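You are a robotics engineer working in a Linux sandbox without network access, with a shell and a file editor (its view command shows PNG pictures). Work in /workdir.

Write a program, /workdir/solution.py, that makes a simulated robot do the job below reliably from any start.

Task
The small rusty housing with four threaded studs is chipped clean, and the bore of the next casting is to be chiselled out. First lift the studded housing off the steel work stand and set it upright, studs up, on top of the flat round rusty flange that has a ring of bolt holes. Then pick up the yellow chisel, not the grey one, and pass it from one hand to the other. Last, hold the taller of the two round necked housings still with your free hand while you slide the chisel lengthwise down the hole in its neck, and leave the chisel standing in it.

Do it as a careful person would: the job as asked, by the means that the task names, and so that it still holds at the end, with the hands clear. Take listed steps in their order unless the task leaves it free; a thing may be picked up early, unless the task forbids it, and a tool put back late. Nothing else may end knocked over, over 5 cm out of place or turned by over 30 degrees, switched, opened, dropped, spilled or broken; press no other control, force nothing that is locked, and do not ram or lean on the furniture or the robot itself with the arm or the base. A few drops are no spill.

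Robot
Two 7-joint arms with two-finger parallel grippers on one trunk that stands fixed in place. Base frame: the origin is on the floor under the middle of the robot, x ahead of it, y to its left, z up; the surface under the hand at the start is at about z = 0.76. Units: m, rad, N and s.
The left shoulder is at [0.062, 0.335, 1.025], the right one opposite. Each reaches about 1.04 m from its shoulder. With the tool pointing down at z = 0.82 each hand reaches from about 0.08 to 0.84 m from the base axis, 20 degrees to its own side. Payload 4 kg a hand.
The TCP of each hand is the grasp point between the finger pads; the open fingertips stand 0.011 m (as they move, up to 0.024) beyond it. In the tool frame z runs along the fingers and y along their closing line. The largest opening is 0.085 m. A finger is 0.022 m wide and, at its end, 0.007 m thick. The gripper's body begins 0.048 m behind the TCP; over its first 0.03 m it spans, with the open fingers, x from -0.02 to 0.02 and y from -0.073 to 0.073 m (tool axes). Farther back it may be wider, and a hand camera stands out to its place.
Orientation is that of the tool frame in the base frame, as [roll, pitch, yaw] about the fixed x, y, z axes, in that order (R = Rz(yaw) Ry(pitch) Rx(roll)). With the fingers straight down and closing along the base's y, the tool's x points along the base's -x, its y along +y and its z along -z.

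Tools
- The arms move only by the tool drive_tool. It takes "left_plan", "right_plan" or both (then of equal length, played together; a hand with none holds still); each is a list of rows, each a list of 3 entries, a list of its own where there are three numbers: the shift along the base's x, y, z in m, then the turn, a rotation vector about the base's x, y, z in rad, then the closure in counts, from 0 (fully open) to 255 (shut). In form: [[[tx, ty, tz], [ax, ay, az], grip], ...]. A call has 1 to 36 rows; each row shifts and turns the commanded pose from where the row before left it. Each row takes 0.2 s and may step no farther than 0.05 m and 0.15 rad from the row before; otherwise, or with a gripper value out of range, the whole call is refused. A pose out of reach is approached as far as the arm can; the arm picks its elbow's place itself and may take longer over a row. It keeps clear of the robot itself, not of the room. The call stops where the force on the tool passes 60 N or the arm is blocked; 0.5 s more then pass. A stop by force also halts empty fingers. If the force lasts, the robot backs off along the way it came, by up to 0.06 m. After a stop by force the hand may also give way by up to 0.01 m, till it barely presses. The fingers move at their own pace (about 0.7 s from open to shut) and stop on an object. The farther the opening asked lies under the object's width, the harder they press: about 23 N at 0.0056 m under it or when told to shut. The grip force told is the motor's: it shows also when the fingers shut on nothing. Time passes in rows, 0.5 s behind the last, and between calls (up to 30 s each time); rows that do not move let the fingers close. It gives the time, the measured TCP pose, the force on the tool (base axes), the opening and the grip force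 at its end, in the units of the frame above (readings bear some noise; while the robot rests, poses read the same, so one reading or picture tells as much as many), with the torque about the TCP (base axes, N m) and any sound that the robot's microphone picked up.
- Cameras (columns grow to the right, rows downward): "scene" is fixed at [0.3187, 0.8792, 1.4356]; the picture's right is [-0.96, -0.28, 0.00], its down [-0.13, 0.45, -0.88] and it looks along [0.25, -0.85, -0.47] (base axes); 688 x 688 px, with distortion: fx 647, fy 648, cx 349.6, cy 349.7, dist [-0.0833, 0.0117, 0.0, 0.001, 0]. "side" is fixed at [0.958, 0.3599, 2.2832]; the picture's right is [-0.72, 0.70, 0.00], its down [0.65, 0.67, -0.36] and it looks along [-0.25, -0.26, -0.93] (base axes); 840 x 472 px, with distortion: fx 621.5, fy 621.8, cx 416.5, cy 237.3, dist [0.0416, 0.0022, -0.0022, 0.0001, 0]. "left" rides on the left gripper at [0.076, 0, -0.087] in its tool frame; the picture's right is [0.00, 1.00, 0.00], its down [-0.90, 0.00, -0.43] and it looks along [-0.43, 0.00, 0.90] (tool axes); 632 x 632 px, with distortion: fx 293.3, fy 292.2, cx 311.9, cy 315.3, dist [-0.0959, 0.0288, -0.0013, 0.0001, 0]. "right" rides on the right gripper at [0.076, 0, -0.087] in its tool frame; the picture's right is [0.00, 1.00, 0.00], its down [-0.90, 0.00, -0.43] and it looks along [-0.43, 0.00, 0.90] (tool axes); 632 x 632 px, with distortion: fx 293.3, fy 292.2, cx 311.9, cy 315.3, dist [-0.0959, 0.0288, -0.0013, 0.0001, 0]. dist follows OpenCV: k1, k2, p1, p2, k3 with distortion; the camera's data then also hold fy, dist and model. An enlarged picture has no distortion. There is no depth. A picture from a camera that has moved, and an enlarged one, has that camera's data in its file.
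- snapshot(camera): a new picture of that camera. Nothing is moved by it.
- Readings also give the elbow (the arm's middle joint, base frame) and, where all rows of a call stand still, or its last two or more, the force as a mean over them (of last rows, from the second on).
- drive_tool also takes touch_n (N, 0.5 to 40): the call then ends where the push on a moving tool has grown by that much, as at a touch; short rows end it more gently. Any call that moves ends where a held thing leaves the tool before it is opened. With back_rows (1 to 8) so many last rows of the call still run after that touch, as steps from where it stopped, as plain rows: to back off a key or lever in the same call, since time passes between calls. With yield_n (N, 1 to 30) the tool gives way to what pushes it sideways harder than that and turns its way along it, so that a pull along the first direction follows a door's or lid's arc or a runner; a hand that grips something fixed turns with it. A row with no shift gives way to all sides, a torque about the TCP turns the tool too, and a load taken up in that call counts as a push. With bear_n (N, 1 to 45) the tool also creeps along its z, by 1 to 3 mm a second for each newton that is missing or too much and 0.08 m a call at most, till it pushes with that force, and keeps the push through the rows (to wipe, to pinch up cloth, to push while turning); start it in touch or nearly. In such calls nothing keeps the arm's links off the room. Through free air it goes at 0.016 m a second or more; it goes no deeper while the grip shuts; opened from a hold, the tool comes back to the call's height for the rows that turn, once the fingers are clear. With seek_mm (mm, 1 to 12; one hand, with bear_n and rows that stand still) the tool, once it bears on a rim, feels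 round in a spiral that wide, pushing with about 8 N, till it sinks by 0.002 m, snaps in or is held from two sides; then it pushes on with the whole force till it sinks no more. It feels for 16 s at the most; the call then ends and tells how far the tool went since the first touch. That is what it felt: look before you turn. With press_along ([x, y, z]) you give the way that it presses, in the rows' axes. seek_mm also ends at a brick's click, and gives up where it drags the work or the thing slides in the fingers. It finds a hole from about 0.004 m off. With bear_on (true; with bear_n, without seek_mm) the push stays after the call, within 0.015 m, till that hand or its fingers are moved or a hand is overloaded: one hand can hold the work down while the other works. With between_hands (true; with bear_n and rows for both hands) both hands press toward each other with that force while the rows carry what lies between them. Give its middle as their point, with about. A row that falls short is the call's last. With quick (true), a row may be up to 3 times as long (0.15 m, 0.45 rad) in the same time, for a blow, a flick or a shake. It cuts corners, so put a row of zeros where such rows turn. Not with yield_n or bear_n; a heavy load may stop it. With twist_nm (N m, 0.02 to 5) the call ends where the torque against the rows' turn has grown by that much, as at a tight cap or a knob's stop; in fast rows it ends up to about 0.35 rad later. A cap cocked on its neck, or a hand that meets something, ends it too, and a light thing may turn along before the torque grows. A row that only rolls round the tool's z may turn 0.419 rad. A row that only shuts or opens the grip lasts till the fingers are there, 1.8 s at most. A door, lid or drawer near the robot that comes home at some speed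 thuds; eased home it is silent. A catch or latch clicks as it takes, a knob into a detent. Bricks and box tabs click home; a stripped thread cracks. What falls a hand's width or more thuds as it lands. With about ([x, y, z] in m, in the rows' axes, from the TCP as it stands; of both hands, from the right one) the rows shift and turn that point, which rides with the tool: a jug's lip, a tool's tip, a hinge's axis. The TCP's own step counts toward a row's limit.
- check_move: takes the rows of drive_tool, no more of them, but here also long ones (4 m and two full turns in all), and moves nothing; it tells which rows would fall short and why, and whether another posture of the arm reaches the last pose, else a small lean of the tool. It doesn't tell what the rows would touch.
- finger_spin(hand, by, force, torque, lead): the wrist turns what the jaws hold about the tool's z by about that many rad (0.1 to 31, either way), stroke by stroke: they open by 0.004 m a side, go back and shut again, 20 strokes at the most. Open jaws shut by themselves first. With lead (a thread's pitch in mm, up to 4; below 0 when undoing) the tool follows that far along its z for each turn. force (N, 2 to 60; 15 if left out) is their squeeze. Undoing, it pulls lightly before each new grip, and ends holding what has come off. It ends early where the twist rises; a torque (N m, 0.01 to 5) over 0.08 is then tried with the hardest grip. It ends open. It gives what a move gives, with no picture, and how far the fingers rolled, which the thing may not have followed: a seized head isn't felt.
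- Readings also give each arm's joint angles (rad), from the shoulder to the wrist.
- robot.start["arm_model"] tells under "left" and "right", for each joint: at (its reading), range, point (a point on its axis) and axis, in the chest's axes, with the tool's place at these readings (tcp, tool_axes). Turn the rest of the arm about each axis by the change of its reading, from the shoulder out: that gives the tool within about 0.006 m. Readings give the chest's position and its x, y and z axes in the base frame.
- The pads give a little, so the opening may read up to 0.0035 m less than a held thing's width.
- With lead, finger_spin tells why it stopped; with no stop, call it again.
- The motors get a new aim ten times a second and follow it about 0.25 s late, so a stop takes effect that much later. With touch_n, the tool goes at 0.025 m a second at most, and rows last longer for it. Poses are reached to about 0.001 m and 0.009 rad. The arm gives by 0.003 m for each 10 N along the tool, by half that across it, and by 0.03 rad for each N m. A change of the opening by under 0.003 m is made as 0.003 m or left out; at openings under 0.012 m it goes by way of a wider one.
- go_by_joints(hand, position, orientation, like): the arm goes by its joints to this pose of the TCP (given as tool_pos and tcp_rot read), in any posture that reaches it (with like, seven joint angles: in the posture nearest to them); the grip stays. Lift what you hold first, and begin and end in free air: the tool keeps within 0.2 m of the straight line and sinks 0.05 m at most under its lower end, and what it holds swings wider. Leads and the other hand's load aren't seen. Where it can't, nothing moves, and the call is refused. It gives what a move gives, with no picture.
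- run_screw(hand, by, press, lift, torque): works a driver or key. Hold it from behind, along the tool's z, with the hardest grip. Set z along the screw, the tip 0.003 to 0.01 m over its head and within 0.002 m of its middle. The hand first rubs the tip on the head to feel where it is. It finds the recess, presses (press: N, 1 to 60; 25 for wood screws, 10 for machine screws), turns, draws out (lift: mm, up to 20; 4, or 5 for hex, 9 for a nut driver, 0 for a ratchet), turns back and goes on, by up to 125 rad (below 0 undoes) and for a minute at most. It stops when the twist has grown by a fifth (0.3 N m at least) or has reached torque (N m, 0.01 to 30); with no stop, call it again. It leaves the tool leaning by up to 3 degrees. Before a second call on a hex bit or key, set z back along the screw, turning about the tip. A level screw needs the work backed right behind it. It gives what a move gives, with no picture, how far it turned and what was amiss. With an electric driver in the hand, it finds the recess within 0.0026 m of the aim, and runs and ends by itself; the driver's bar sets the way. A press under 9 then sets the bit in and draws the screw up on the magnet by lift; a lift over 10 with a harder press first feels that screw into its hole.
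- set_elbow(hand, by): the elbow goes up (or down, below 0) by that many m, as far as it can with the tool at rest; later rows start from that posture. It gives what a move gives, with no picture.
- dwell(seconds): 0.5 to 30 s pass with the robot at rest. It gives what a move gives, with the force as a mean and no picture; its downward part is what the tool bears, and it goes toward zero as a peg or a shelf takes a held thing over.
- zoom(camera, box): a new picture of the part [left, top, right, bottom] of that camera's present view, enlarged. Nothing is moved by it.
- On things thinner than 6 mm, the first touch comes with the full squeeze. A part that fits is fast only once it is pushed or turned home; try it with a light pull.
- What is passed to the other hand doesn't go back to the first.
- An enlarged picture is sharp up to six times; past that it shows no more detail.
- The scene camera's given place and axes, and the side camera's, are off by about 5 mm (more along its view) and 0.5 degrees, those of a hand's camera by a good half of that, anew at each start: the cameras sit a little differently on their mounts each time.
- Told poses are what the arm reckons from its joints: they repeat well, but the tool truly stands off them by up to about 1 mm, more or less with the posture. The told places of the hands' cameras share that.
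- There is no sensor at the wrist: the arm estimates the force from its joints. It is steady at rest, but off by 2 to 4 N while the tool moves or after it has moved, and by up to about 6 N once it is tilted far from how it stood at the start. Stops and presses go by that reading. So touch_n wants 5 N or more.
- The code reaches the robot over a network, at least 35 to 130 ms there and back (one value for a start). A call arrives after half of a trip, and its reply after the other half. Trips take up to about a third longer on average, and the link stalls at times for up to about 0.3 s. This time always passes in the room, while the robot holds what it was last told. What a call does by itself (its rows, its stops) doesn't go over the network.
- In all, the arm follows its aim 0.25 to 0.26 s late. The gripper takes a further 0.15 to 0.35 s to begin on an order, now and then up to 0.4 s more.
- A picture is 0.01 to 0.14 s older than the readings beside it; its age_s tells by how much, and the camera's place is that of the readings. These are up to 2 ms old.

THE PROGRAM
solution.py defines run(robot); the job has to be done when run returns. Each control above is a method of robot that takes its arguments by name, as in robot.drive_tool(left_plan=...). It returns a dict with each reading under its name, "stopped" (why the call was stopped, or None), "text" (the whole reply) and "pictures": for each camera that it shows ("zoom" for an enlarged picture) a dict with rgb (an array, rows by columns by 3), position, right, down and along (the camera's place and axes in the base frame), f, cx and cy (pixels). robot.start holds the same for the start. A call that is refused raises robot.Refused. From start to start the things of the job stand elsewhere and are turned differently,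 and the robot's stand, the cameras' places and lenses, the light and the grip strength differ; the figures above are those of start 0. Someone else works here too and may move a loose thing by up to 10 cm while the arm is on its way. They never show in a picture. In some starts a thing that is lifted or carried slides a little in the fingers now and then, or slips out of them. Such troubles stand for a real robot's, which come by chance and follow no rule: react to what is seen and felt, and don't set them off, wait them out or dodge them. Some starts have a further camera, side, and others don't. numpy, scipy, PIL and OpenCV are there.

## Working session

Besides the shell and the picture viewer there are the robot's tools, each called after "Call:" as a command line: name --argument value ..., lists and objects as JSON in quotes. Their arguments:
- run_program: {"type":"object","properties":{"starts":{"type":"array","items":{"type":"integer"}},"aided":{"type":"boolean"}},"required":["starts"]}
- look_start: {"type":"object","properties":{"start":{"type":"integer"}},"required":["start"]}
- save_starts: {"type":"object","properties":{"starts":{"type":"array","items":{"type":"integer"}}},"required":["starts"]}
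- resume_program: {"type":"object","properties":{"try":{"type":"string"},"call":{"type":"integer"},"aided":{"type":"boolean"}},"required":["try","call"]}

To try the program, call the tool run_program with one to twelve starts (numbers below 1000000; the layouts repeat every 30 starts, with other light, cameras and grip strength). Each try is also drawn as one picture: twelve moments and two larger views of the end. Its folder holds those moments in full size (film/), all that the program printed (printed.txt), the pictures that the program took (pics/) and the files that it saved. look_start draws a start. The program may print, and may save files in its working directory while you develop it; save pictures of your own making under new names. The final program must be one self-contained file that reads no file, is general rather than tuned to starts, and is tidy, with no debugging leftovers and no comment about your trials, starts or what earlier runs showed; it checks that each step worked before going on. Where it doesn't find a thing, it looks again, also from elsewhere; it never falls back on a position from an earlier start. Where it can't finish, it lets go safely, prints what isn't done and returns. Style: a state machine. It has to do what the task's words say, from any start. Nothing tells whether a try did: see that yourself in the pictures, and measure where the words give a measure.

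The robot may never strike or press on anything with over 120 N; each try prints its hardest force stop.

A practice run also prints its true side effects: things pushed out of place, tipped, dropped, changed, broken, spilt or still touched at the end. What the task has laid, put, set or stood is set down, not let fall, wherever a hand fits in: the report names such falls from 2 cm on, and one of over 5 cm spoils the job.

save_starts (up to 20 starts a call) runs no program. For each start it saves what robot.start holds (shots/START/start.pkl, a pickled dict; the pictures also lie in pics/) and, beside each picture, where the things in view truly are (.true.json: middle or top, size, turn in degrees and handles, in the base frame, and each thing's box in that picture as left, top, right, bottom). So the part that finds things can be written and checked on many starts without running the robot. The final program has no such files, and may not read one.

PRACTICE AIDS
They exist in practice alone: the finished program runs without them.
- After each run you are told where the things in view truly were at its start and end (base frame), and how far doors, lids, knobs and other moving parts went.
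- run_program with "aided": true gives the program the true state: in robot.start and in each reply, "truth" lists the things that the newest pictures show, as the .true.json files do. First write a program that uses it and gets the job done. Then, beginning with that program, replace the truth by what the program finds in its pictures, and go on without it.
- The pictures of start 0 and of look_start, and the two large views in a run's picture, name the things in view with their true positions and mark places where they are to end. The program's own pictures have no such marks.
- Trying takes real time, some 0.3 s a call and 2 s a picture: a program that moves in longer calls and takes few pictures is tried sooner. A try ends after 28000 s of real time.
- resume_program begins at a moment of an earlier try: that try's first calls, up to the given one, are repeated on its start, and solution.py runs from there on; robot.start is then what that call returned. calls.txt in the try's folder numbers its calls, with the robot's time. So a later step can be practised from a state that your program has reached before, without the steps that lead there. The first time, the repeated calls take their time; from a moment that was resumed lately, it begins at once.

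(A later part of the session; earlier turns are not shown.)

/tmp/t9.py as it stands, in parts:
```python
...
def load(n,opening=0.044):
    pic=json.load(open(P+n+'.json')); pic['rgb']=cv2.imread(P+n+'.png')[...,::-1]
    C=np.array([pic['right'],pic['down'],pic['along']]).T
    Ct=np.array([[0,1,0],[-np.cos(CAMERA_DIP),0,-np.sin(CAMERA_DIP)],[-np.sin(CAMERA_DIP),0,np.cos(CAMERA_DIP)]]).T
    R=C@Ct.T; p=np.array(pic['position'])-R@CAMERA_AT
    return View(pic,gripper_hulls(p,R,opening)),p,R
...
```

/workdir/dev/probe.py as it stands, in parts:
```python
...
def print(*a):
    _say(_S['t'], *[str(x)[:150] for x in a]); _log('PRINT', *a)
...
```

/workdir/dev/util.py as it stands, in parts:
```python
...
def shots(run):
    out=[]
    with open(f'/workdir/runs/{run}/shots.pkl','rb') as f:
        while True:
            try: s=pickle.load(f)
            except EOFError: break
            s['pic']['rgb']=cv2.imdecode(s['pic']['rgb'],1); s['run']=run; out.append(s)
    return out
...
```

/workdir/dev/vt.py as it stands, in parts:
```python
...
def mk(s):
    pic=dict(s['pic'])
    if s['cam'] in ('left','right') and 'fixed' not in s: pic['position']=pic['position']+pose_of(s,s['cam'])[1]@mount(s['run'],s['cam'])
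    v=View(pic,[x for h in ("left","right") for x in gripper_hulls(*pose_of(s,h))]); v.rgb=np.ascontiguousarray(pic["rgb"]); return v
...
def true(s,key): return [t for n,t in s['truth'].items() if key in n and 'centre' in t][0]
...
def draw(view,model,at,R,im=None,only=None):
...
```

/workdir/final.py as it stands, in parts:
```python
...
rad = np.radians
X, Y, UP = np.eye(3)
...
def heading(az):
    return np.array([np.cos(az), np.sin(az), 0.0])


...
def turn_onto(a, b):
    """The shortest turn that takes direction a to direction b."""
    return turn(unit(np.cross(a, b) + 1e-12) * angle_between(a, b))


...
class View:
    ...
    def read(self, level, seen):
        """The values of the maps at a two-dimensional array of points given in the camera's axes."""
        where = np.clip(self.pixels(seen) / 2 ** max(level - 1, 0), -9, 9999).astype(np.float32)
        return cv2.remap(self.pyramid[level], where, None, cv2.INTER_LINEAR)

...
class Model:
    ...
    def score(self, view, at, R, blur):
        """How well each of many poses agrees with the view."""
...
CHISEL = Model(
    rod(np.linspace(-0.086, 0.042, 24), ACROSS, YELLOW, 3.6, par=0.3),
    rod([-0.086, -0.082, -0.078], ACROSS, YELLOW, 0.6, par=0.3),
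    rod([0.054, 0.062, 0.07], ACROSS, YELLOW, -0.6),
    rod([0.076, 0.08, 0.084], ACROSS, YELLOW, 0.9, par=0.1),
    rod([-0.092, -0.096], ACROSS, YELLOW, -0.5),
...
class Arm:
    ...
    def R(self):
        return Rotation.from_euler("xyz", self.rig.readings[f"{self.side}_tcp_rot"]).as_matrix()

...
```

```bash
cd /workdir && Q=1 ./lg 030_start91 ' 352.3 ' 50 | grep -v 'find_standing\|find_flat\|find_propped\|^stopped' | cut -c1-200
```

```text
#158 352.3 drive[3] left [0.538,0.072,1.072] F[-0.8,4.5,2.9] w0.0 q[-0.8,0.8,-1.4,2.3,-0.2,-0.6,1.0]  HEARD : thud
PRINT hold_casting: the chisel slipped out of the left hand
== recover
#159 353.7 drive[1] left [0.538,0.072,1.072] F[0.2,4.4,2.7] w0.0249 q[-0.8,0.8,-1.4,2.3,-0.2,-0.6,1.0]  
#160 355.0 drive[4] left [0.529,0.146,1.099] F[0.8,2.9,2.6] w0.0249 q[-1.1,0.8,-1.6,2.3,-0.1,-0.3,1.0]  
#161 355.8 drive[1] right [0.472,-0.019,1.059] F[-0.3,5.1,-0.3] w0.0851 q[0.4,0.1,-0.1,2.4,0.5,-0.5,-0.3]  
#162 357.2 drive[4] right [0.465,-0.066,1.101] F[0.5,5.1,-0.3] w0.0851 q[0.3,-0.0,-0.0,2.3,1.1,-0.5,-0.8]  
== find_chisel
#163 362.7 go_by right [0.437,-0.368,1.168] F[0.5,3.2,0.8] w0.0851 q[-0.3,-0.2,0.0,1.8,-0.3,1.1,0.4]  
#164 364.2 drive[1] left [0.529,0.145,1.099] F[0.7,3.3,4.4] w0.0848 q[-1.1,0.8,-1.6,2.3,-0.1,-0.3,1.0]  
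#165 372.2 go_by left [0.412,0.025,1.129] F[0.2,2.0,0.6] w0.0848 q[0.9,0.1,-0.1,1.7,0.6,1.0,-0.8]  
#167 377.4 go_by left [0.508,0.203,1.129] F[1.3,1.5,2.9] w0.0848 q[0.0,0.1,0.1,1.7,-0.6,1.0,0.8]  
   find_loose_chisel -> [0.471 0.123 0.771] z[ 0.88 -0.47 -0.  ] s3.80 | true [0.474,0.121,0.771] y-28.0 t180 
== grip_chisel
#169 389.3 go_by left [0.404,0.159,1.1] F[1.8,1.1,-1.2] w0.0848 q[-1.3,-0.3,-1.4,1.7,-0.4,1.2,-2.7]  
#170 390.9 drive[1] left [0.404,0.158,1.1] F[2.0,1.3,-0.9] w0.044 q[-1.3,-0.3,-1.4,1.7,-0.4,1.2,-2.7]  
#171 392.7 drive[6] left [0.407,0.157,0.876] F[2.3,1.8,0.5] w0.044 q[-1.9,-0.5,-2.1,2.2,-0.9,0.6,-2.2]  
   refind_chisel -> [0.478 0.119 0.771] z[ 0.88 -0.48 -0.  ] s3.60 | true [0.474,0.121,0.771] y-28.0 t180 
#173 394.3 drive[3] left [0.426,0.148,0.826] F[-0.1,0.9,1.4] w0.044 q[-2.1,-0.6,-2.2,2.2,-1.1,0.6,-1.9]  
#174 396.5 drive[8] touch left [0.434,0.142,0.788] F[0.2,1.3,0.7] w0.044 q[-2.2,-0.7,-2.4,2.2,-1.3,0.5,-1.8]  
   refind_chisel -> [0.479 0.118 0.771] z[ 0.88 -0.47  0.  ] s2.33 | true [0.474,0.121,0.771] y-28.0 t180 
   chisel_still_there -> True | true [0.474,0.121,0.771] y-28.0 t180 
#176 398.7 drive[1] left [0.434,0.142,0.788] F[-0.6,4.0,1.4] w0.0221 q[-2.2,-0.7,-2.4,2.2,-1.4,0.5,-1.8]  
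#177 399.9 drive[2] left [0.434,0.142,0.809] F[0.8,1.3,-5.6] w0.0221 q[-2.1,-0.7,-2.3,2.2,-1.2,0.6,-1.9]  
#178 401.0 drive[3] left [0.433,0.141,0.919] F[0.0,1.1,-5.6] w0.0221 q[-1.9,-0.5,-1.9,2.0,-0.8,0.8,-2.3]  
== raise_chisel
#179 402.4 drive[4] left [0.523,0.088,0.92] F[-0.6,0.4,-2.9] w0.0221 q[-2.0,-0.7,-2.1,1.7,-0.9,1.0,-2.3]  
#182 405.6 drive[24] left [0.521,0.089,0.92] F[-1.2,0.2,-5.2] w0.0221 q[-2.0,-1.5,-0.9,1.6,-1.6,2.1,-3.1] OUT-OF-REACH 
PRINT raise_chisel: go_by_joints was refused: it found no way there; nothing moved
== recover
#183 406.6 drive[5] left [0.521,0.09,0.957] F[0.5,-0.3,-7.4] w0.0221 q[-2.0,-1.4,-0.9,1.6,-1.5,2.0,-3.1] OUT-OF-REACH 
#184 407.8 dwell right [0.438,-0.368,1.168] F[-0.1,2.3,0.7] w0.0851 q[-0.3,-0.2,0.0,1.8,-0.3,1.1,0.4]  
== raise_chisel
#185 408.5 drive[1] left [0.521,0.089,0.956] F[0.5,0.9,-7.0] w0.0221 q[-2.0,-1.4,-0.9,1.6,-1.5,2.0,-3.1]  
#188 409.5 drive[17] left [0.521,0.089,0.956] F[0.5,0.6,-6.8] w0.0221 q[-2.0,-1.4,-0.9,1.6,-1.5,2.0,-3.1] OUT-OF-REACH 
PRINT raise_chisel: go_by_joints was refused: it found no way there; nothing moved
== recover
#189 410.5 drive[4] left [0.521,0.09,0.992] F[1.3,0.4,-0.5] w0.0 q[-2.0,-1.4,-0.9,1.5,-1.5,2.1,-3.1] OUT-OF-REACH HEARD : thud
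PRINT recover: the chisel slipped out of the left hand
== recover
#190 411.7 drive[1] left [0.521,0.09,0.992] F[1.1,1.1,-0.4] w0.0249 q[-2.0,-1.4,-0.9,1.5,-1.5,2.1,-3.1]  
#191 412.8 drive[5] left [0.513,0.092,1.021] F[0.5,1.7,-0.6] w0.0249 q[-2.0,-1.3,-0.9,1.5,-1.4,2.1,-3.1] OUT-OF-REACH 
#192 414.0 dwell right [0.437,-0.368,1.168] F[-0.6,2.2,1.5] w0.0851 q[-0.3,-0.2,0.0,1.8,-0.3,1.1,0.4]  
#193 414.8 drive[2] left [0.513,0.095,1.041] F[-0.2,1.2,-1.6] w0.0249 q[-2.0,-1.3,-0.9,1.5,-1.4,2.1,-3.1] OUT-OF-REACH 
#194 415.9 dwell right [0.438,-0.368,1.168] F[-0.6,2.5,0.9] w0.0851 q[-0.3,-0.2,0.0,1.8,-0.3,1.1,0.4]  
```

```bash
cd /workdir && ./lg 030_start97 'INJECT' 200 | grep -v 'find_standing\|find_flat\|find_propped\|^stopped\|drive.1. \|right \[' | cut -c1-170 | head -90; echo; ./lg 030_start92 'INJECT' 60 | grep -v 'find_standing\|find_flat\|find_propped\|^stopped\|drive.1. \|right \[' | cut -c1-170 | head -30
```

```text
INJECT
#71 170.7 drive[15] left [0.621,0.281,1.088] F[-1.9,-0.5,0.1] w0.0  
PRINT hold_casting: the chisel slipped out of the left hand
== recover
#73 174.3 drive[5] left [0.557,0.339,1.138] F[-2.8,-1.0,-0.3] w0.0249  
== find_chisel
#79 195.1 go_by left [0.523,0.188,1.129] F[-0.4,-2.7,0.5] w0.0852  
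#81 200.2 go_by left [0.541,0.39,1.129] F[-1.7,-0.8,0.2] w0.0852  
   find_loose_chisel -> [0.542 0.204 0.771] z[ 0.79  0.61 -0.  ] s3.73 | true [0.543,0.208,0.771] y37.0 t180 
== grip_chisel
#83 205.5 go_by left [0.483,0.157,1.1] F[-1.9,-1.4,-0.9] w0.0852  
#85 208.7 drive[6] left [0.484,0.159,0.874] F[-1.0,-2.7,0.6] w0.0444  
   refind_chisel -> [0.547 0.209 0.771] z[0.8  0.59 0.  ] s1.86 | true [0.543,0.208,0.771] y37.0 t180 
#87 210.5 drive[3] left [0.499,0.174,0.827] F[-0.2,-3.1,1.8] w0.0444  
#88 212.9 drive[9] touch left [0.507,0.179,0.787] F[-1.5,-2.7,0.8] w0.0444  
   refind_chisel -> None | true [0.543,0.208,0.771] y37.0 t180 
   chisel_still_there -> False | true [0.543,0.208,0.771] y37.0 t180 
#91 215.8 drive[6] left [0.486,0.164,0.885] F[-1.6,-1.8,0.5] w0.0444  
== find_chisel
#92 217.8 drive[6] left [0.486,0.164,1.101] F[-1.9,-2.4,1.0] w0.0444  
#94 228.8 go_by left [0.403,0.148,1.158] F[-0.7,-0.1,-1.5] w0.0852  
#96 235.3 go_by left [0.444,0.366,1.159] F[-1.3,-0.1,-0.5] w0.0852  
   find_loose_chisel -> [0.542 0.203 0.771] z[ 0.79  0.61 -0.  ] s3.39 | true [0.543,0.208,0.771] y37.0 t180 
== grip_chisel
#98 240.5 go_by left [0.507,0.176,1.1] F[-2.5,-0.2,0.0] w0.0852  
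#100 243.8 drive[6] left [0.507,0.176,0.876] F[-2.5,-1.6,1.5] w0.0444  
   refind_chisel -> [0.543 0.208 0.771] z[ 0.79  0.61 -0.  ] s2.62 | true [0.543,0.208,0.771] y37.0 t180 
#102 245.4 drive[3] left [0.507,0.181,0.826] F[-2.5,-0.7,1.5] w0.0444  
#103 247.8 drive[9] touch left [0.507,0.181,0.785] F[-1.4,-0.2,-0.1] w0.0444  
   refind_chisel -> [0.545 0.209 0.771] z[ 0.8  0.6 -0. ] s1.55 | true [0.543,0.208,0.771] y37.0 t180 
   chisel_still_there -> True | true [0.543,0.208,0.771] y37.0 t180 
#106 251.1 drive[2] left [0.508,0.181,0.806] F[0.5,-1.6,-0.3] w0.0  stopped in row 2 (left hand): the held thing left the tool; the commanded p
PRINT grip_chisel: the chisel slipped out of the left hand
== recover
#108 253.9 drive[5] left [0.507,0.181,0.907] F[-1.3,-0.1,-0.4] w0.0249  
#109 255.5 drive[5] left [0.507,0.181,1.1] F[-3.1,-0.9,0.2] w0.0249  
== find_chisel
#111 266.8 go_by left [0.391,0.113,1.129] F[-1.3,-1.1,-0.7] w0.0849  
#113 272.7 go_by left [0.456,0.305,1.129] F[-3.0,-0.2,0.3] w0.0849  
   find_loose_chisel -> [0.543 0.202 0.771] z[ 0.81  0.59 -0.  ] s3.24 | true [0.543,0.206,0.771] y35.0 t180 
== grip_chisel
#115 278.9 go_by left [0.483,0.157,1.1] F[-1.2,-1.1,0.7] w0.0849  
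#117 282.0 drive[6] left [0.484,0.159,0.875] F[-2.6,-2.0,0.8] w0.0447  
   refind_chisel -> None | true [0.543,0.206,0.771] y35.0 t180 
   refind_chisel -> None | true [0.543,0.206,0.771] y35.0 t180 
   chisel_still_there -> True | true [0.543,0.206,0.771] y35.0 t180 
#119 283.9 drive[3] left [0.494,0.167,0.826] F[-3.5,-0.7,0.2] w0.0447  
#120 286.1 drive[8] touch left [0.503,0.174,0.788] F[-2.6,-0.7,-0.1] w0.0447  
   refind_chisel -> None | true [0.543,0.206,0.771] y35.0 t180 
   chisel_still_there -> False | true [0.543,0.206,0.771] y35.0 t180 
#123 289.0 drive[6] left [0.482,0.158,0.885] F[-0.1,-1.0,-0.2] w0.0447  
== find_chisel
#124 290.8 drive[6] left [0.481,0.158,1.1] F[-1.8,-1.7,-1.8] w0.0447  
#126 300.9 go_by left [0.399,0.142,1.157] F[-2.3,-1.8,-0.4] w0.0849  
#128 307.4 go_by left [0.444,0.36,1.159] F[-0.9,-2.2,-2.1] w0.0849  
   find_loose_chisel -> [0.543 0.202 0.771] z[0.81 0.59 0.  ] s3.33 | true [0.543,0.206,0.771] y35.0 t180 
== grip_chisel
#130 313.2 go_by left [0.459,0.14,1.1] F[-1.9,-2.3,0.0] w0.0849  
#132 316.4 drive[6] left [0.462,0.144,0.866] F[-2.6,-2.3,0.4] w0.0447  
   refind_chisel -> None | true [0.543,0.206,0.771] y35.0 t180 
   refind_chisel -> None | true [0.543,0.206,0.771] y35.0 t180 
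   chisel_still_there -> True | true [0.543,0.206,0.771] y35.0 t180 
#134 318.4 drive[3] left [0.484,0.158,0.823] F[-1.7,-3.8,-1.6] w0.0447  
#135 320.5 drive[8] touch left [0.499,0.17,0.788] F[-2.0,-2.2,0.4] w0.0447  
   refind_chisel -> None | true [0.543,0.206,0.771] y35.0 t180 
   chisel_still_there -> False | true [0.543,0.206,0.771] y35.0 t180 
#138 323.3 drive[5] left [0.458,0.141,0.875] F[-2.6,-1.6,-1.5] w0.0447  
== find_chisel
#139 325.2 drive[6] left [0.458,0.141,1.1] F[-2.3,-3.9,0.0] w0.0447  
#141 334.2 go_by left [0.456,0.09,1.104] F[-3.2,-1.2,-0.1] w0.0849  
#143 339.1 go_by left [0.506,0.282,1.098] F[0.2,-1.7,-1.3] w0.0849  
   find_loose_chisel -> [0.542 0.202 0.771] z[0.8  0.59 0.  ] s3.58 | true [0.543,0.206,0.771] y35.0 t180 
== grip_chisel
#145 345.4 go_by left [0.542,0.202,1.099] F[-2.8,1.1,0.6] w0.0849  
#147 348.6 drive[6] left [0.542,0.203,0.876] F[-1.2,-0.7,-0.2] w0.0447  
   refind_chisel -> [0.537 0.2   0.771] z[0.81 0.59 0.  ] s3.76 | true [0.543,0.206,0.771] y35.0 t180 
#149 350.4 drive[3] left [0.537,0.2,0.825] F[-2.2,-1.0,0.8] w0.0447  
#150 352.6 drive[8] touch left [0.537,0.199,0.786] F[0.6,-0.7,0.3] w0.0447  
   refind_chisel -> [0.537 0.2   0.771] z[ 0.81  0.58 -0.  ] s2.80 | true [0.543,0.206,0.771] y35.0 t180 
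   chisel_still_there -> True | true [0.543,0.206,0.771] y35.0 t180 
#153 356.0 drive[2] left [0.537,0.199,0.806] F[-0.3,-2.4,-5.4] w0.0219  
#154 357.2 drive[3] left [0.537,0.2,0.92] F[-2.7,-2.6,-4.0] w0.0219  
== move_chisel_clear
#155 358.5 drive[4] left [0.523,0.088,0.92] F[-1.8,-1.2,-4.2] w0.0219  
#156 362.8 go_by left [0.522,0.088,0.92] F[-1.0,-1.7,-4.3] w0.0219  
#157 364.1 go_by left [0.55,0.06,0.92] F[-3.0,-0.9,-4.0] w0.0219  
#158 370.6 drive[28] touch left [0.551,0.06,0.787] F[-2.4,-1.7,-0.1] w0.0219  TOUCH28
#160 373.3 drive[4] left [0.55,0.06,0.848] F[-0.7,-0.3,1.6] w0.0444  
== grip_chisel
#161 375.4 drive[7] left [0.55,0.06,1.099] F[-1.7,0.0,-0.2] w0.0444  

INJECT
#85 189.9 drive[12] left [0.581,0.168,1.088] F[2.0,-1.4,1.9] w0.0  
PRINT hold_casting: the chisel slipped out of the left hand
== recover
#87 192.6 drive[5] left [0.522,0.23,1.139] F[2.3,-1.2,0.2] w0.0248  
== find_chisel
#93 212.2 go_by left [0.466,0.098,1.129] F[2.9,-1.3,1.2] w0.0848  
#95 217.5 go_by left [0.526,0.291,1.129] F[1.9,-1.4,1.2] w0.0848  
   find_loose_chisel -> [0.496 0.098 0.771] z[0.79 0.62 0.  ] s3.34 | true [0.498,0.101,0.771] y37.0 t180 
== grip_chisel
#97 222.2 go_by left [0.436,0.051,1.1] F[1.1,-0.2,0.2] w0.0848  
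#99 225.3 drive[6] left [0.438,0.053,0.874] F[1.8,0.9,0.3] w0.0444  
   refind_chisel -> None | true [0.498,0.101,0.771] y37.0 t180 
   refind_chisel -> None | true [0.498,0.101,0.771] y37.0 t180 
   chisel_still_there -> True | true [0.498,0.101,0.771] y37.0 t180 
#101 227.3 drive[3] left [0.449,0.062,0.827] F[1.3,-0.6,0.8] w0.0444  
#102 229.7 drive[9] touch left [0.457,0.067,0.788] F[2.0,0.5,0.3] w0.0444  
   refind_chisel -> None | true [0.498,0.101,0.771] y37.0 t180 
   chisel_still_there -> False | true [0.498,0.101,0.771] y37.0 t180 
#105 232.7 drive[5] left [0.436,0.051,0.884] F[1.0,0.0,0.1] w0.0444  
== find_chisel
#106 234.7 drive[6] left [0.436,0.051,1.101] F[0.5,-0.1,-1.1] w0.0444  
#108 244.8 go_by left [0.333,0.058,1.158] F[3.3,-1.5,-0.2] w0.0852  
#110 251.4 go_by left [0.438,0.26,1.159] F[3.5,-1.0,1.8] w0.0852  
   find_loose_chisel -> [0.497 0.097 0.771] z[ 0.79  0.62 -0.  ] s3.30 | true [0.498,0.101,0.771] y37.0 t180 
== grip_chisel
#112 256.4 go_by left [0.461,0.069,1.1] F[0.9,-0.8,0.0] w0.0852  
#114 259.5 drive[6] left [0.461,0.07,0.876] F[2.1,-0.1,0.6] w0.0437  
   refind_chisel -> [0.498 0.101 0.771] z[0.79 0.62 0.  ] s2.55 | true [0.498,0.101,0.771] y37.0 t180 
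#116 261.2 drive[3] left [0.462,0.074,0.826] F[1.6,-1.0,0.1] w0.0437  
```

```bash
cd /workdir && cat > /tmp/t10.py <<'E'
exec(open('/workdir/dev/vt.py').read())
rows=[]
for r,c in (('030_start97',86),('030_start97',89),('030_start92',100),('030_start92',103)):
    s=[s for s in shots(r) if s['call']==c][0]; v=mk(s); t=true(s,'yellow')
    at=np.array(t['centre']); R=turn_onto(UP,heading(rad(t['yaw'])))
    print(r,c,CHISEL.score(v,at[None],R[None],0.001))
    y=(np.dstack([v.pyramid[0][...,2]]*3)*255).astype(np.uint8)
    rows.append(np.vstack([cv2.resize(v.rgb,(480,480)),cv2.resize(draw(v,CHISEL,at,R,im=y,only=[1]),(480,480))]))
cv2.imwrite('/workdir/view/a.png',np.hstack(rows)[...,::-1])
E
python3 /tmp/t10.py; python3 - <<'E'
import glob,re,pickle,numpy as np
st=pickle.load(open('/workdir/shots/0/start.pkl','rb')); print(st['arm_model']['left']['range'])
out=[]
for f in sorted(glob.glob('/workdir/runs/0[23]*/log.txt')):
    L=open(f).read().split('\n'); state=''
    for i,l in enumerate(L):
        if l.startswith('=='): state=l[3:]
        if state=='grip_chisel' and ' go_by ' in l:
            q=eval(re.search(r' q(\[[^\]]*\])',l).group(1))
            nxt=[x for x in L[i:i+12] if 'touch' in x]
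            q2=eval(re.search(r' q(\[[^\]]*\])',nxt[0]).group(1)) if nxt else None
            out.append((f.split('/')[3],l.split()[3],q,q2))
print(len(out))
for o in out:
    if abs(o[2][6])>2.3 or abs(o[2][2])>0.6: print(*o)
E
```

```text
030_start97 86 [1.6140063]
030_start97 89 [0.49462086]
030_start92 100 [1.1629941]
030_start92 103 [0.46759427]
[[-3.05433, 3.05433], [-2.19911, 2.19911], [-3.05433, 3.05433], [0.03491, 2.53073], [-3.05433, 3.05433], [-2.04204, 2.04204], [-3.05433, 3.05433]]
248
020_start1 right [-0.1, 0.2, 0.0, 1.4, -0.0, 1.5, -3.0] [0.1, 0.6, 0.3, 2.0, -0.3, 0.6, -2.8]
020_start3 right [-0.0, 0.3, -0.1, 1.4, 0.0, 1.5, 3.0] [-0.1, 0.6, -0.2, 1.9, 0.3, 0.6, 2.8]
020_start3 right [-0.6, 0.1, -0.6, 1.6, 0.0, 1.5, 3.1] [-0.4, 0.6, -0.4, 2.2, 0.5, 0.4, 2.6]
020_start8 right [0.4, 0.4, -0.1, 1.2, 0.0, 1.6, 2.7] [0.4, 0.7, -0.0, 1.7, 0.0, 0.7, 2.7]
021_start1 right [-0.0, 0.2, 0.1, 1.4, -0.0, 1.5, -3.1] [0.1, 0.6, 0.3, 2.0, -0.3, 0.6, -2.8]
021_start1 right [-0.2, 0.1, 0.0, 1.6, -0.0, 1.5, -3.0] [-0.1, 0.6, 0.2, 2.1, -0.3, 0.5, -2.7]
021_start16 left [0.4, 0.2, 0.0, 1.5, -0.1, 1.2, -2.7] [0.4, 0.7, -0.0, 1.9, -0.2, 0.3, -2.6]
021_start2 left [0.1, 0.6, 0.0, 0.8, -0.2, 1.5, -2.5] [0.1, 0.9, -0.0, 1.3, -0.2, 0.7, -2.3]
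021_start2 left [0.4, 0.2, 0.0, 1.5, -0.1, 1.2, -2.8] [0.4, 0.7, -0.1, 1.9, -0.2, 0.3, -2.6]
021_start3 right [-0.0, 0.3, -0.0, 1.4, 0.0, 1.5, 3.0] [-0.1, 0.7, -0.2, 1.9, 0.2, 0.6, 2.8]
021_start9 left [0.2, 0.7, 0.0, 0.7, 0.1, 1.5, -2.6] None
022_start1 right [-0.0, 0.2, 0.1, 1.4, -0.0, 1.5, -3.1] [0.1, 0.6, 0.3, 2.0, -0.3, 0.6, -2.8]
022_start3 right [-0.0, 0.3, -0.0, 1.4, 0.0, 1.5, 3.0] [-0.1, 0.7, -0.2, 1.9, 0.2, 0.6, 2.8]
022_start3 right [0.1, 0.5, -0.1, 1.1, 0.0, 1.6, 2.8] [0.0, 0.8, -0.1, 1.7, 0.1, 0.7, 2.8]
022_start8 right [0.4, 0.4, -0.1, 1.2, 0.0, 1.6, 2.7] [0.4, 0.7, -0.0, 1.7, 0.0, 0.7, 2.7]
023_start11 left [0.2, 0.6, 0.1, 0.8, -0.0, 1.7, -2.5] [0.2, 0.9, 0.0, 1.4, -0.0, 0.9, -2.5]
023_start11 left [0.4, 0.2, 0.0, 1.4, -0.1, 1.2, -2.7] [0.4, 0.7, -0.0, 1.9, -0.2, 0.3, -2.6]
023_start13 left [0.0, -0.1, -0.1, 1.8, -0.2, 1.2, -2.4] [0.0, 0.6, -0.2, 2.3, -0.4, 0.1, -2.2]
023_start13 left [0.4, 0.3, 0.0, 1.4, -0.2, 1.3, -2.4] [0.4, 0.7, -0.1, 1.8, -0.3, 0.4, -2.2]
023_start14 left [0.2, 0.3, 0.1, 1.5, -0.1, 0.8, -3.0] None
023_start17 left [-0.3, 0.0, 0.1, 1.7, -0.0, 1.2, -3.1] [-0.4, 0.6, 0.1, 2.2, -0.4, 0.1, -2.6]
023_start8 right [0.4, 0.4, -0.1, 1.2, 0.0, 1.6, 2.7] [0.4, 0.7, -0.1, 1.7, 0.0, 0.7, 2.7]
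024_start15 left [0.2, 0.5, -0.0, 1.1, 0.2, 1.4, 2.4] None
024_start15 left [0.2, 0.5, -0.0, 1.1, 0.2, 1.4, 2.4] None
024_start15 left [0.2, 0.5, 0.0, 1.1, 0.2, 1.4, 2.4] [0.2, 0.8, 0.0, 1.5, 0.2, 0.6, 2.3]
024_start20 left [0.3, 0.5, -0.0, 1.1, 0.1, 1.3, 2.7] [0.3, 0.8, 0.0, 1.5, 0.2, 0.6, 2.6]
024_start20 left [0.4, 0.2, 0.0, 1.4, -0.1, 1.2, -2.7] [0.4, 0.7, -0.0, 1.8, -0.2, 0.4, -2.6]
024_start20 left [0.4, 0.7, -0.1, 0.6, 0.0, 1.8, 2.8] [0.4, 1.1, -0.0, 1.0, 0.0, 1.1, 2.8]
024_start20 left [0.4, 0.2, 0.1, 1.4, -0.1, 1.2, -2.7] [0.4, 0.7, -0.0, 1.9, -0.2, 0.4, -2.6]
024_start20 left [0.3, 0.0, -0.0, 1.7, -0.1, 1.2, -2.7] [0.3, 0.6, -0.1, 2.2, -0.2, 0.1, -2.5]
024_start20 left [0.5, 0.4, 0.0, 1.3, -0.2, 1.3, -2.5] [0.4, 0.8, -0.0, 1.7, -0.3, 0.5, -2.3]
024_start21 right [0.1, 0.3, -0.1, 1.3, 0.0, 1.5, 2.9] [0.0, 0.7, -0.2, 1.8, 0.2, 0.6, 2.7]
024_start22 right [0.5, 0.3, 0.0, 1.3, -0.0, 1.5, -2.7] [0.5, 0.7, 0.0, 1.9, -0.0, 0.6, -2.7]
024_start23 right [0.4, 0.6, -0.2, 0.9, 0.1, 1.7, 3.1] [0.3, 0.9, -0.4, 1.5, 0.4, 0.9, 2.8]
024_start23 right [0.4, 0.6, -0.2, 0.9, 0.1, 1.7, 3.0] [0.3, 0.9, -0.4, 1.5, 0.4, 0.9, 2.8]
024_start23 left [0.3, 0.3, -0.1, 1.4, 0.3, 0.9, 2.5] [0.4, 0.8, 0.2, 1.7, 0.6, 0.2, 2.1]
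024_start23 left [0.3, 0.5, -0.1, 1.1, 0.1, 1.3, 2.7] [0.3, 0.9, -0.0, 1.5, 0.2, 0.6, 2.6]
024_start23 left [0.4, 0.1, -0.0, 1.6, -0.1, 1.2, -2.7] [0.3, 0.6, -0.1, 2.1, -0.3, 0.2, -2.5]
024_start23 left [0.4, 0.2, 0.0, 1.5, -0.1, 1.2, -2.6] [0.4, 0.7, -0.1, 1.9, -0.2, 0.3, -2.5]
024_start24 left [-0.4, 0.5, -0.0, 1.1, 0.2, 1.4, 2.5] [-0.4, 0.8, 0.0, 1.6, 0.2, 0.6, 2.4]
025_start33 right [-0.0, 0.2, -0.0, 1.4, 0.0, 1.5, 3.0] [-0.1, 0.7, -0.2, 1.9, 0.2, 0.6, 2.8]
025_start33 right [0.2, 0.1, 0.0, 1.6, 0.0, 1.5, 2.8] [0.1, 0.6, -0.1, 2.1, 0.1, 0.4, 2.7]
025_start51 right [0.1, 0.3, -0.1, 1.3, 0.0, 1.5, 2.9] [0.0, 0.7, -0.2, 1.8, 0.2, 0.6, 2.7]
025_start51 right [0.1, 0.3, -0.0, 1.3, 0.0, 1.5, 2.9] [0.0, 0.7, -0.2, 1.8, 0.2, 0.6, 2.7]
025_start51 right [0.1, 0.3, -0.0, 1.3, 0.0, 1.5, 2.9] [0.1, 0.7, -0.1, 1.8, 0.1, 0.6, 2.8]
025_start51 right [0.2, 0.4, -0.0, 1.2, 0.0, 1.5, 2.9] [0.1, 0.7, -0.2, 1.8, 0.2, 0.7, 2.7]
025_start51 left [0.2, 0.6, -0.0, 0.8, 0.0, 1.7, 2.9] [0.2, 0.9, -0.1, 1.4, 0.1, 0.9, 2.8]
025_start53 right [0.4, 0.6, -0.2, 0.9, 0.1, 1.7, 3.1] [0.3, 0.8, -0.4, 1.5, 0.4, 0.9, 2.9]
025_start53 right [0.5, 0.4, -0.1, 1.2, 0.0, 1.6, 3.0] [0.3, 0.8, -0.3, 1.7, 0.4, 0.7, 2.8]
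026_start60 left [0.0, 0.0, -0.1, 1.7, -0.2, 1.2, -2.5] [0.0, 0.6, -0.1, 2.2, -0.4, 0.1, -2.2]
026_start60 left [0.4, 0.2, 0.1, 1.4, -0.1, 1.2, -2.7] [0.4, 0.7, -0.0, 1.9, -0.2, 0.3, -2.6]
026_start61 right [-0.0, 0.2, 0.2, 1.4, -0.0, 1.5, -3.0] [0.1, 0.6, 0.3, 2.0, -0.3, 0.6, -2.8]
026_start61 right [0.1, 0.1, -0.0, 1.6, 0.0, 1.5, 2.9] [-0.0, 0.6, -0.2, 2.1, 0.2, 0.5, 2.7]
026_start63 right [-0.0, 0.3, -0.0, 1.4, 0.0, 1.5, 3.0] [-0.1, 0.7, -0.2, 1.9, 0.3, 0.6, 2.8]
026_start63 right [0.1, 0.2, -0.1, 1.4, 0.0, 1.5, 2.7] [0.2, 0.6, -0.0, 2.0, 0.0, 0.5, 2.7]
026_start68 right [0.4, 0.4, -0.1, 1.2, 0.0, 1.6, 2.7] [0.4, 0.7, -0.1, 1.7, 0.1, 0.7, 2.7]
026_start68 right [0.5, 0.5, -0.1, 1.0, 0.0, 1.6, 2.6] [0.5, 0.8, -0.0, 1.6, 0.0, 0.8, 2.6]
027_start78 left [0.4, 0.2, 0.0, 1.4, -0.1, 1.2, -2.7] [0.4, 0.7, -0.0, 1.8, -0.2, 0.4, -2.6]
028_start81 right [0.1, 0.3, -0.1, 1.3, 0.0, 1.5, 2.9] [0.0, 0.7, -0.2, 1.8, 0.2, 0.6, 2.8]
028_start82 right [0.5, 0.3, 0.0, 1.3, -0.0, 1.5, -2.8] [0.5, 0.7, 0.0, 1.9, -0.0, 0.6, -2.7]
028_start83 right [0.4, 0.6, -0.2, 0.9, 0.1, 1.7, 3.0] [0.3, 0.9, -0.4, 1.5, 0.4, 0.8, 2.8]
028_start83 right [0.4, 0.5, 0.0, 1.1, -0.0, 1.6, -2.9] [0.5, 0.8, 0.2, 1.6, -0.2, 0.8, -2.8]
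030_start9038 right [0.4, 0.4, -0.1, 1.2, 0.0, 1.6, 2.7] [0.4, 0.7, -0.0, 1.7, 0.0, 0.7, 2.7]
030_start91 right [-0.0, 0.2, 0.1, 1.4, -0.0, 1.5, -3.1] [0.1, 0.6, 0.3, 2.0, -0.3, 0.6, -2.8]
030_start91 left [-1.3, -0.3, -1.4, 1.7, -0.4, 1.2, -2.7] [-2.2, -0.7, -2.4, 2.2, -1.3, 0.5, -1.8]
030_start91 left [0.3, 0.0, -0.0, 1.7, -0.1, 1.2, -2.7] [0.3, 0.6, -0.1, 2.2, -0.3, 0.1, -2.4]
030_start91 left [-0.1, 0.0, -0.4, 1.7, -0.1, 1.2, -2.6] [0.2, 0.6, -0.2, 2.2, -0.0, 0.1, -2.7]
030_start97 left [0.4, 0.2, 0.1, 1.4, -0.1, 1.2, -2.7] [0.4, 0.7, -0.0, 1.8, -0.2, 0.4, -2.6]
```

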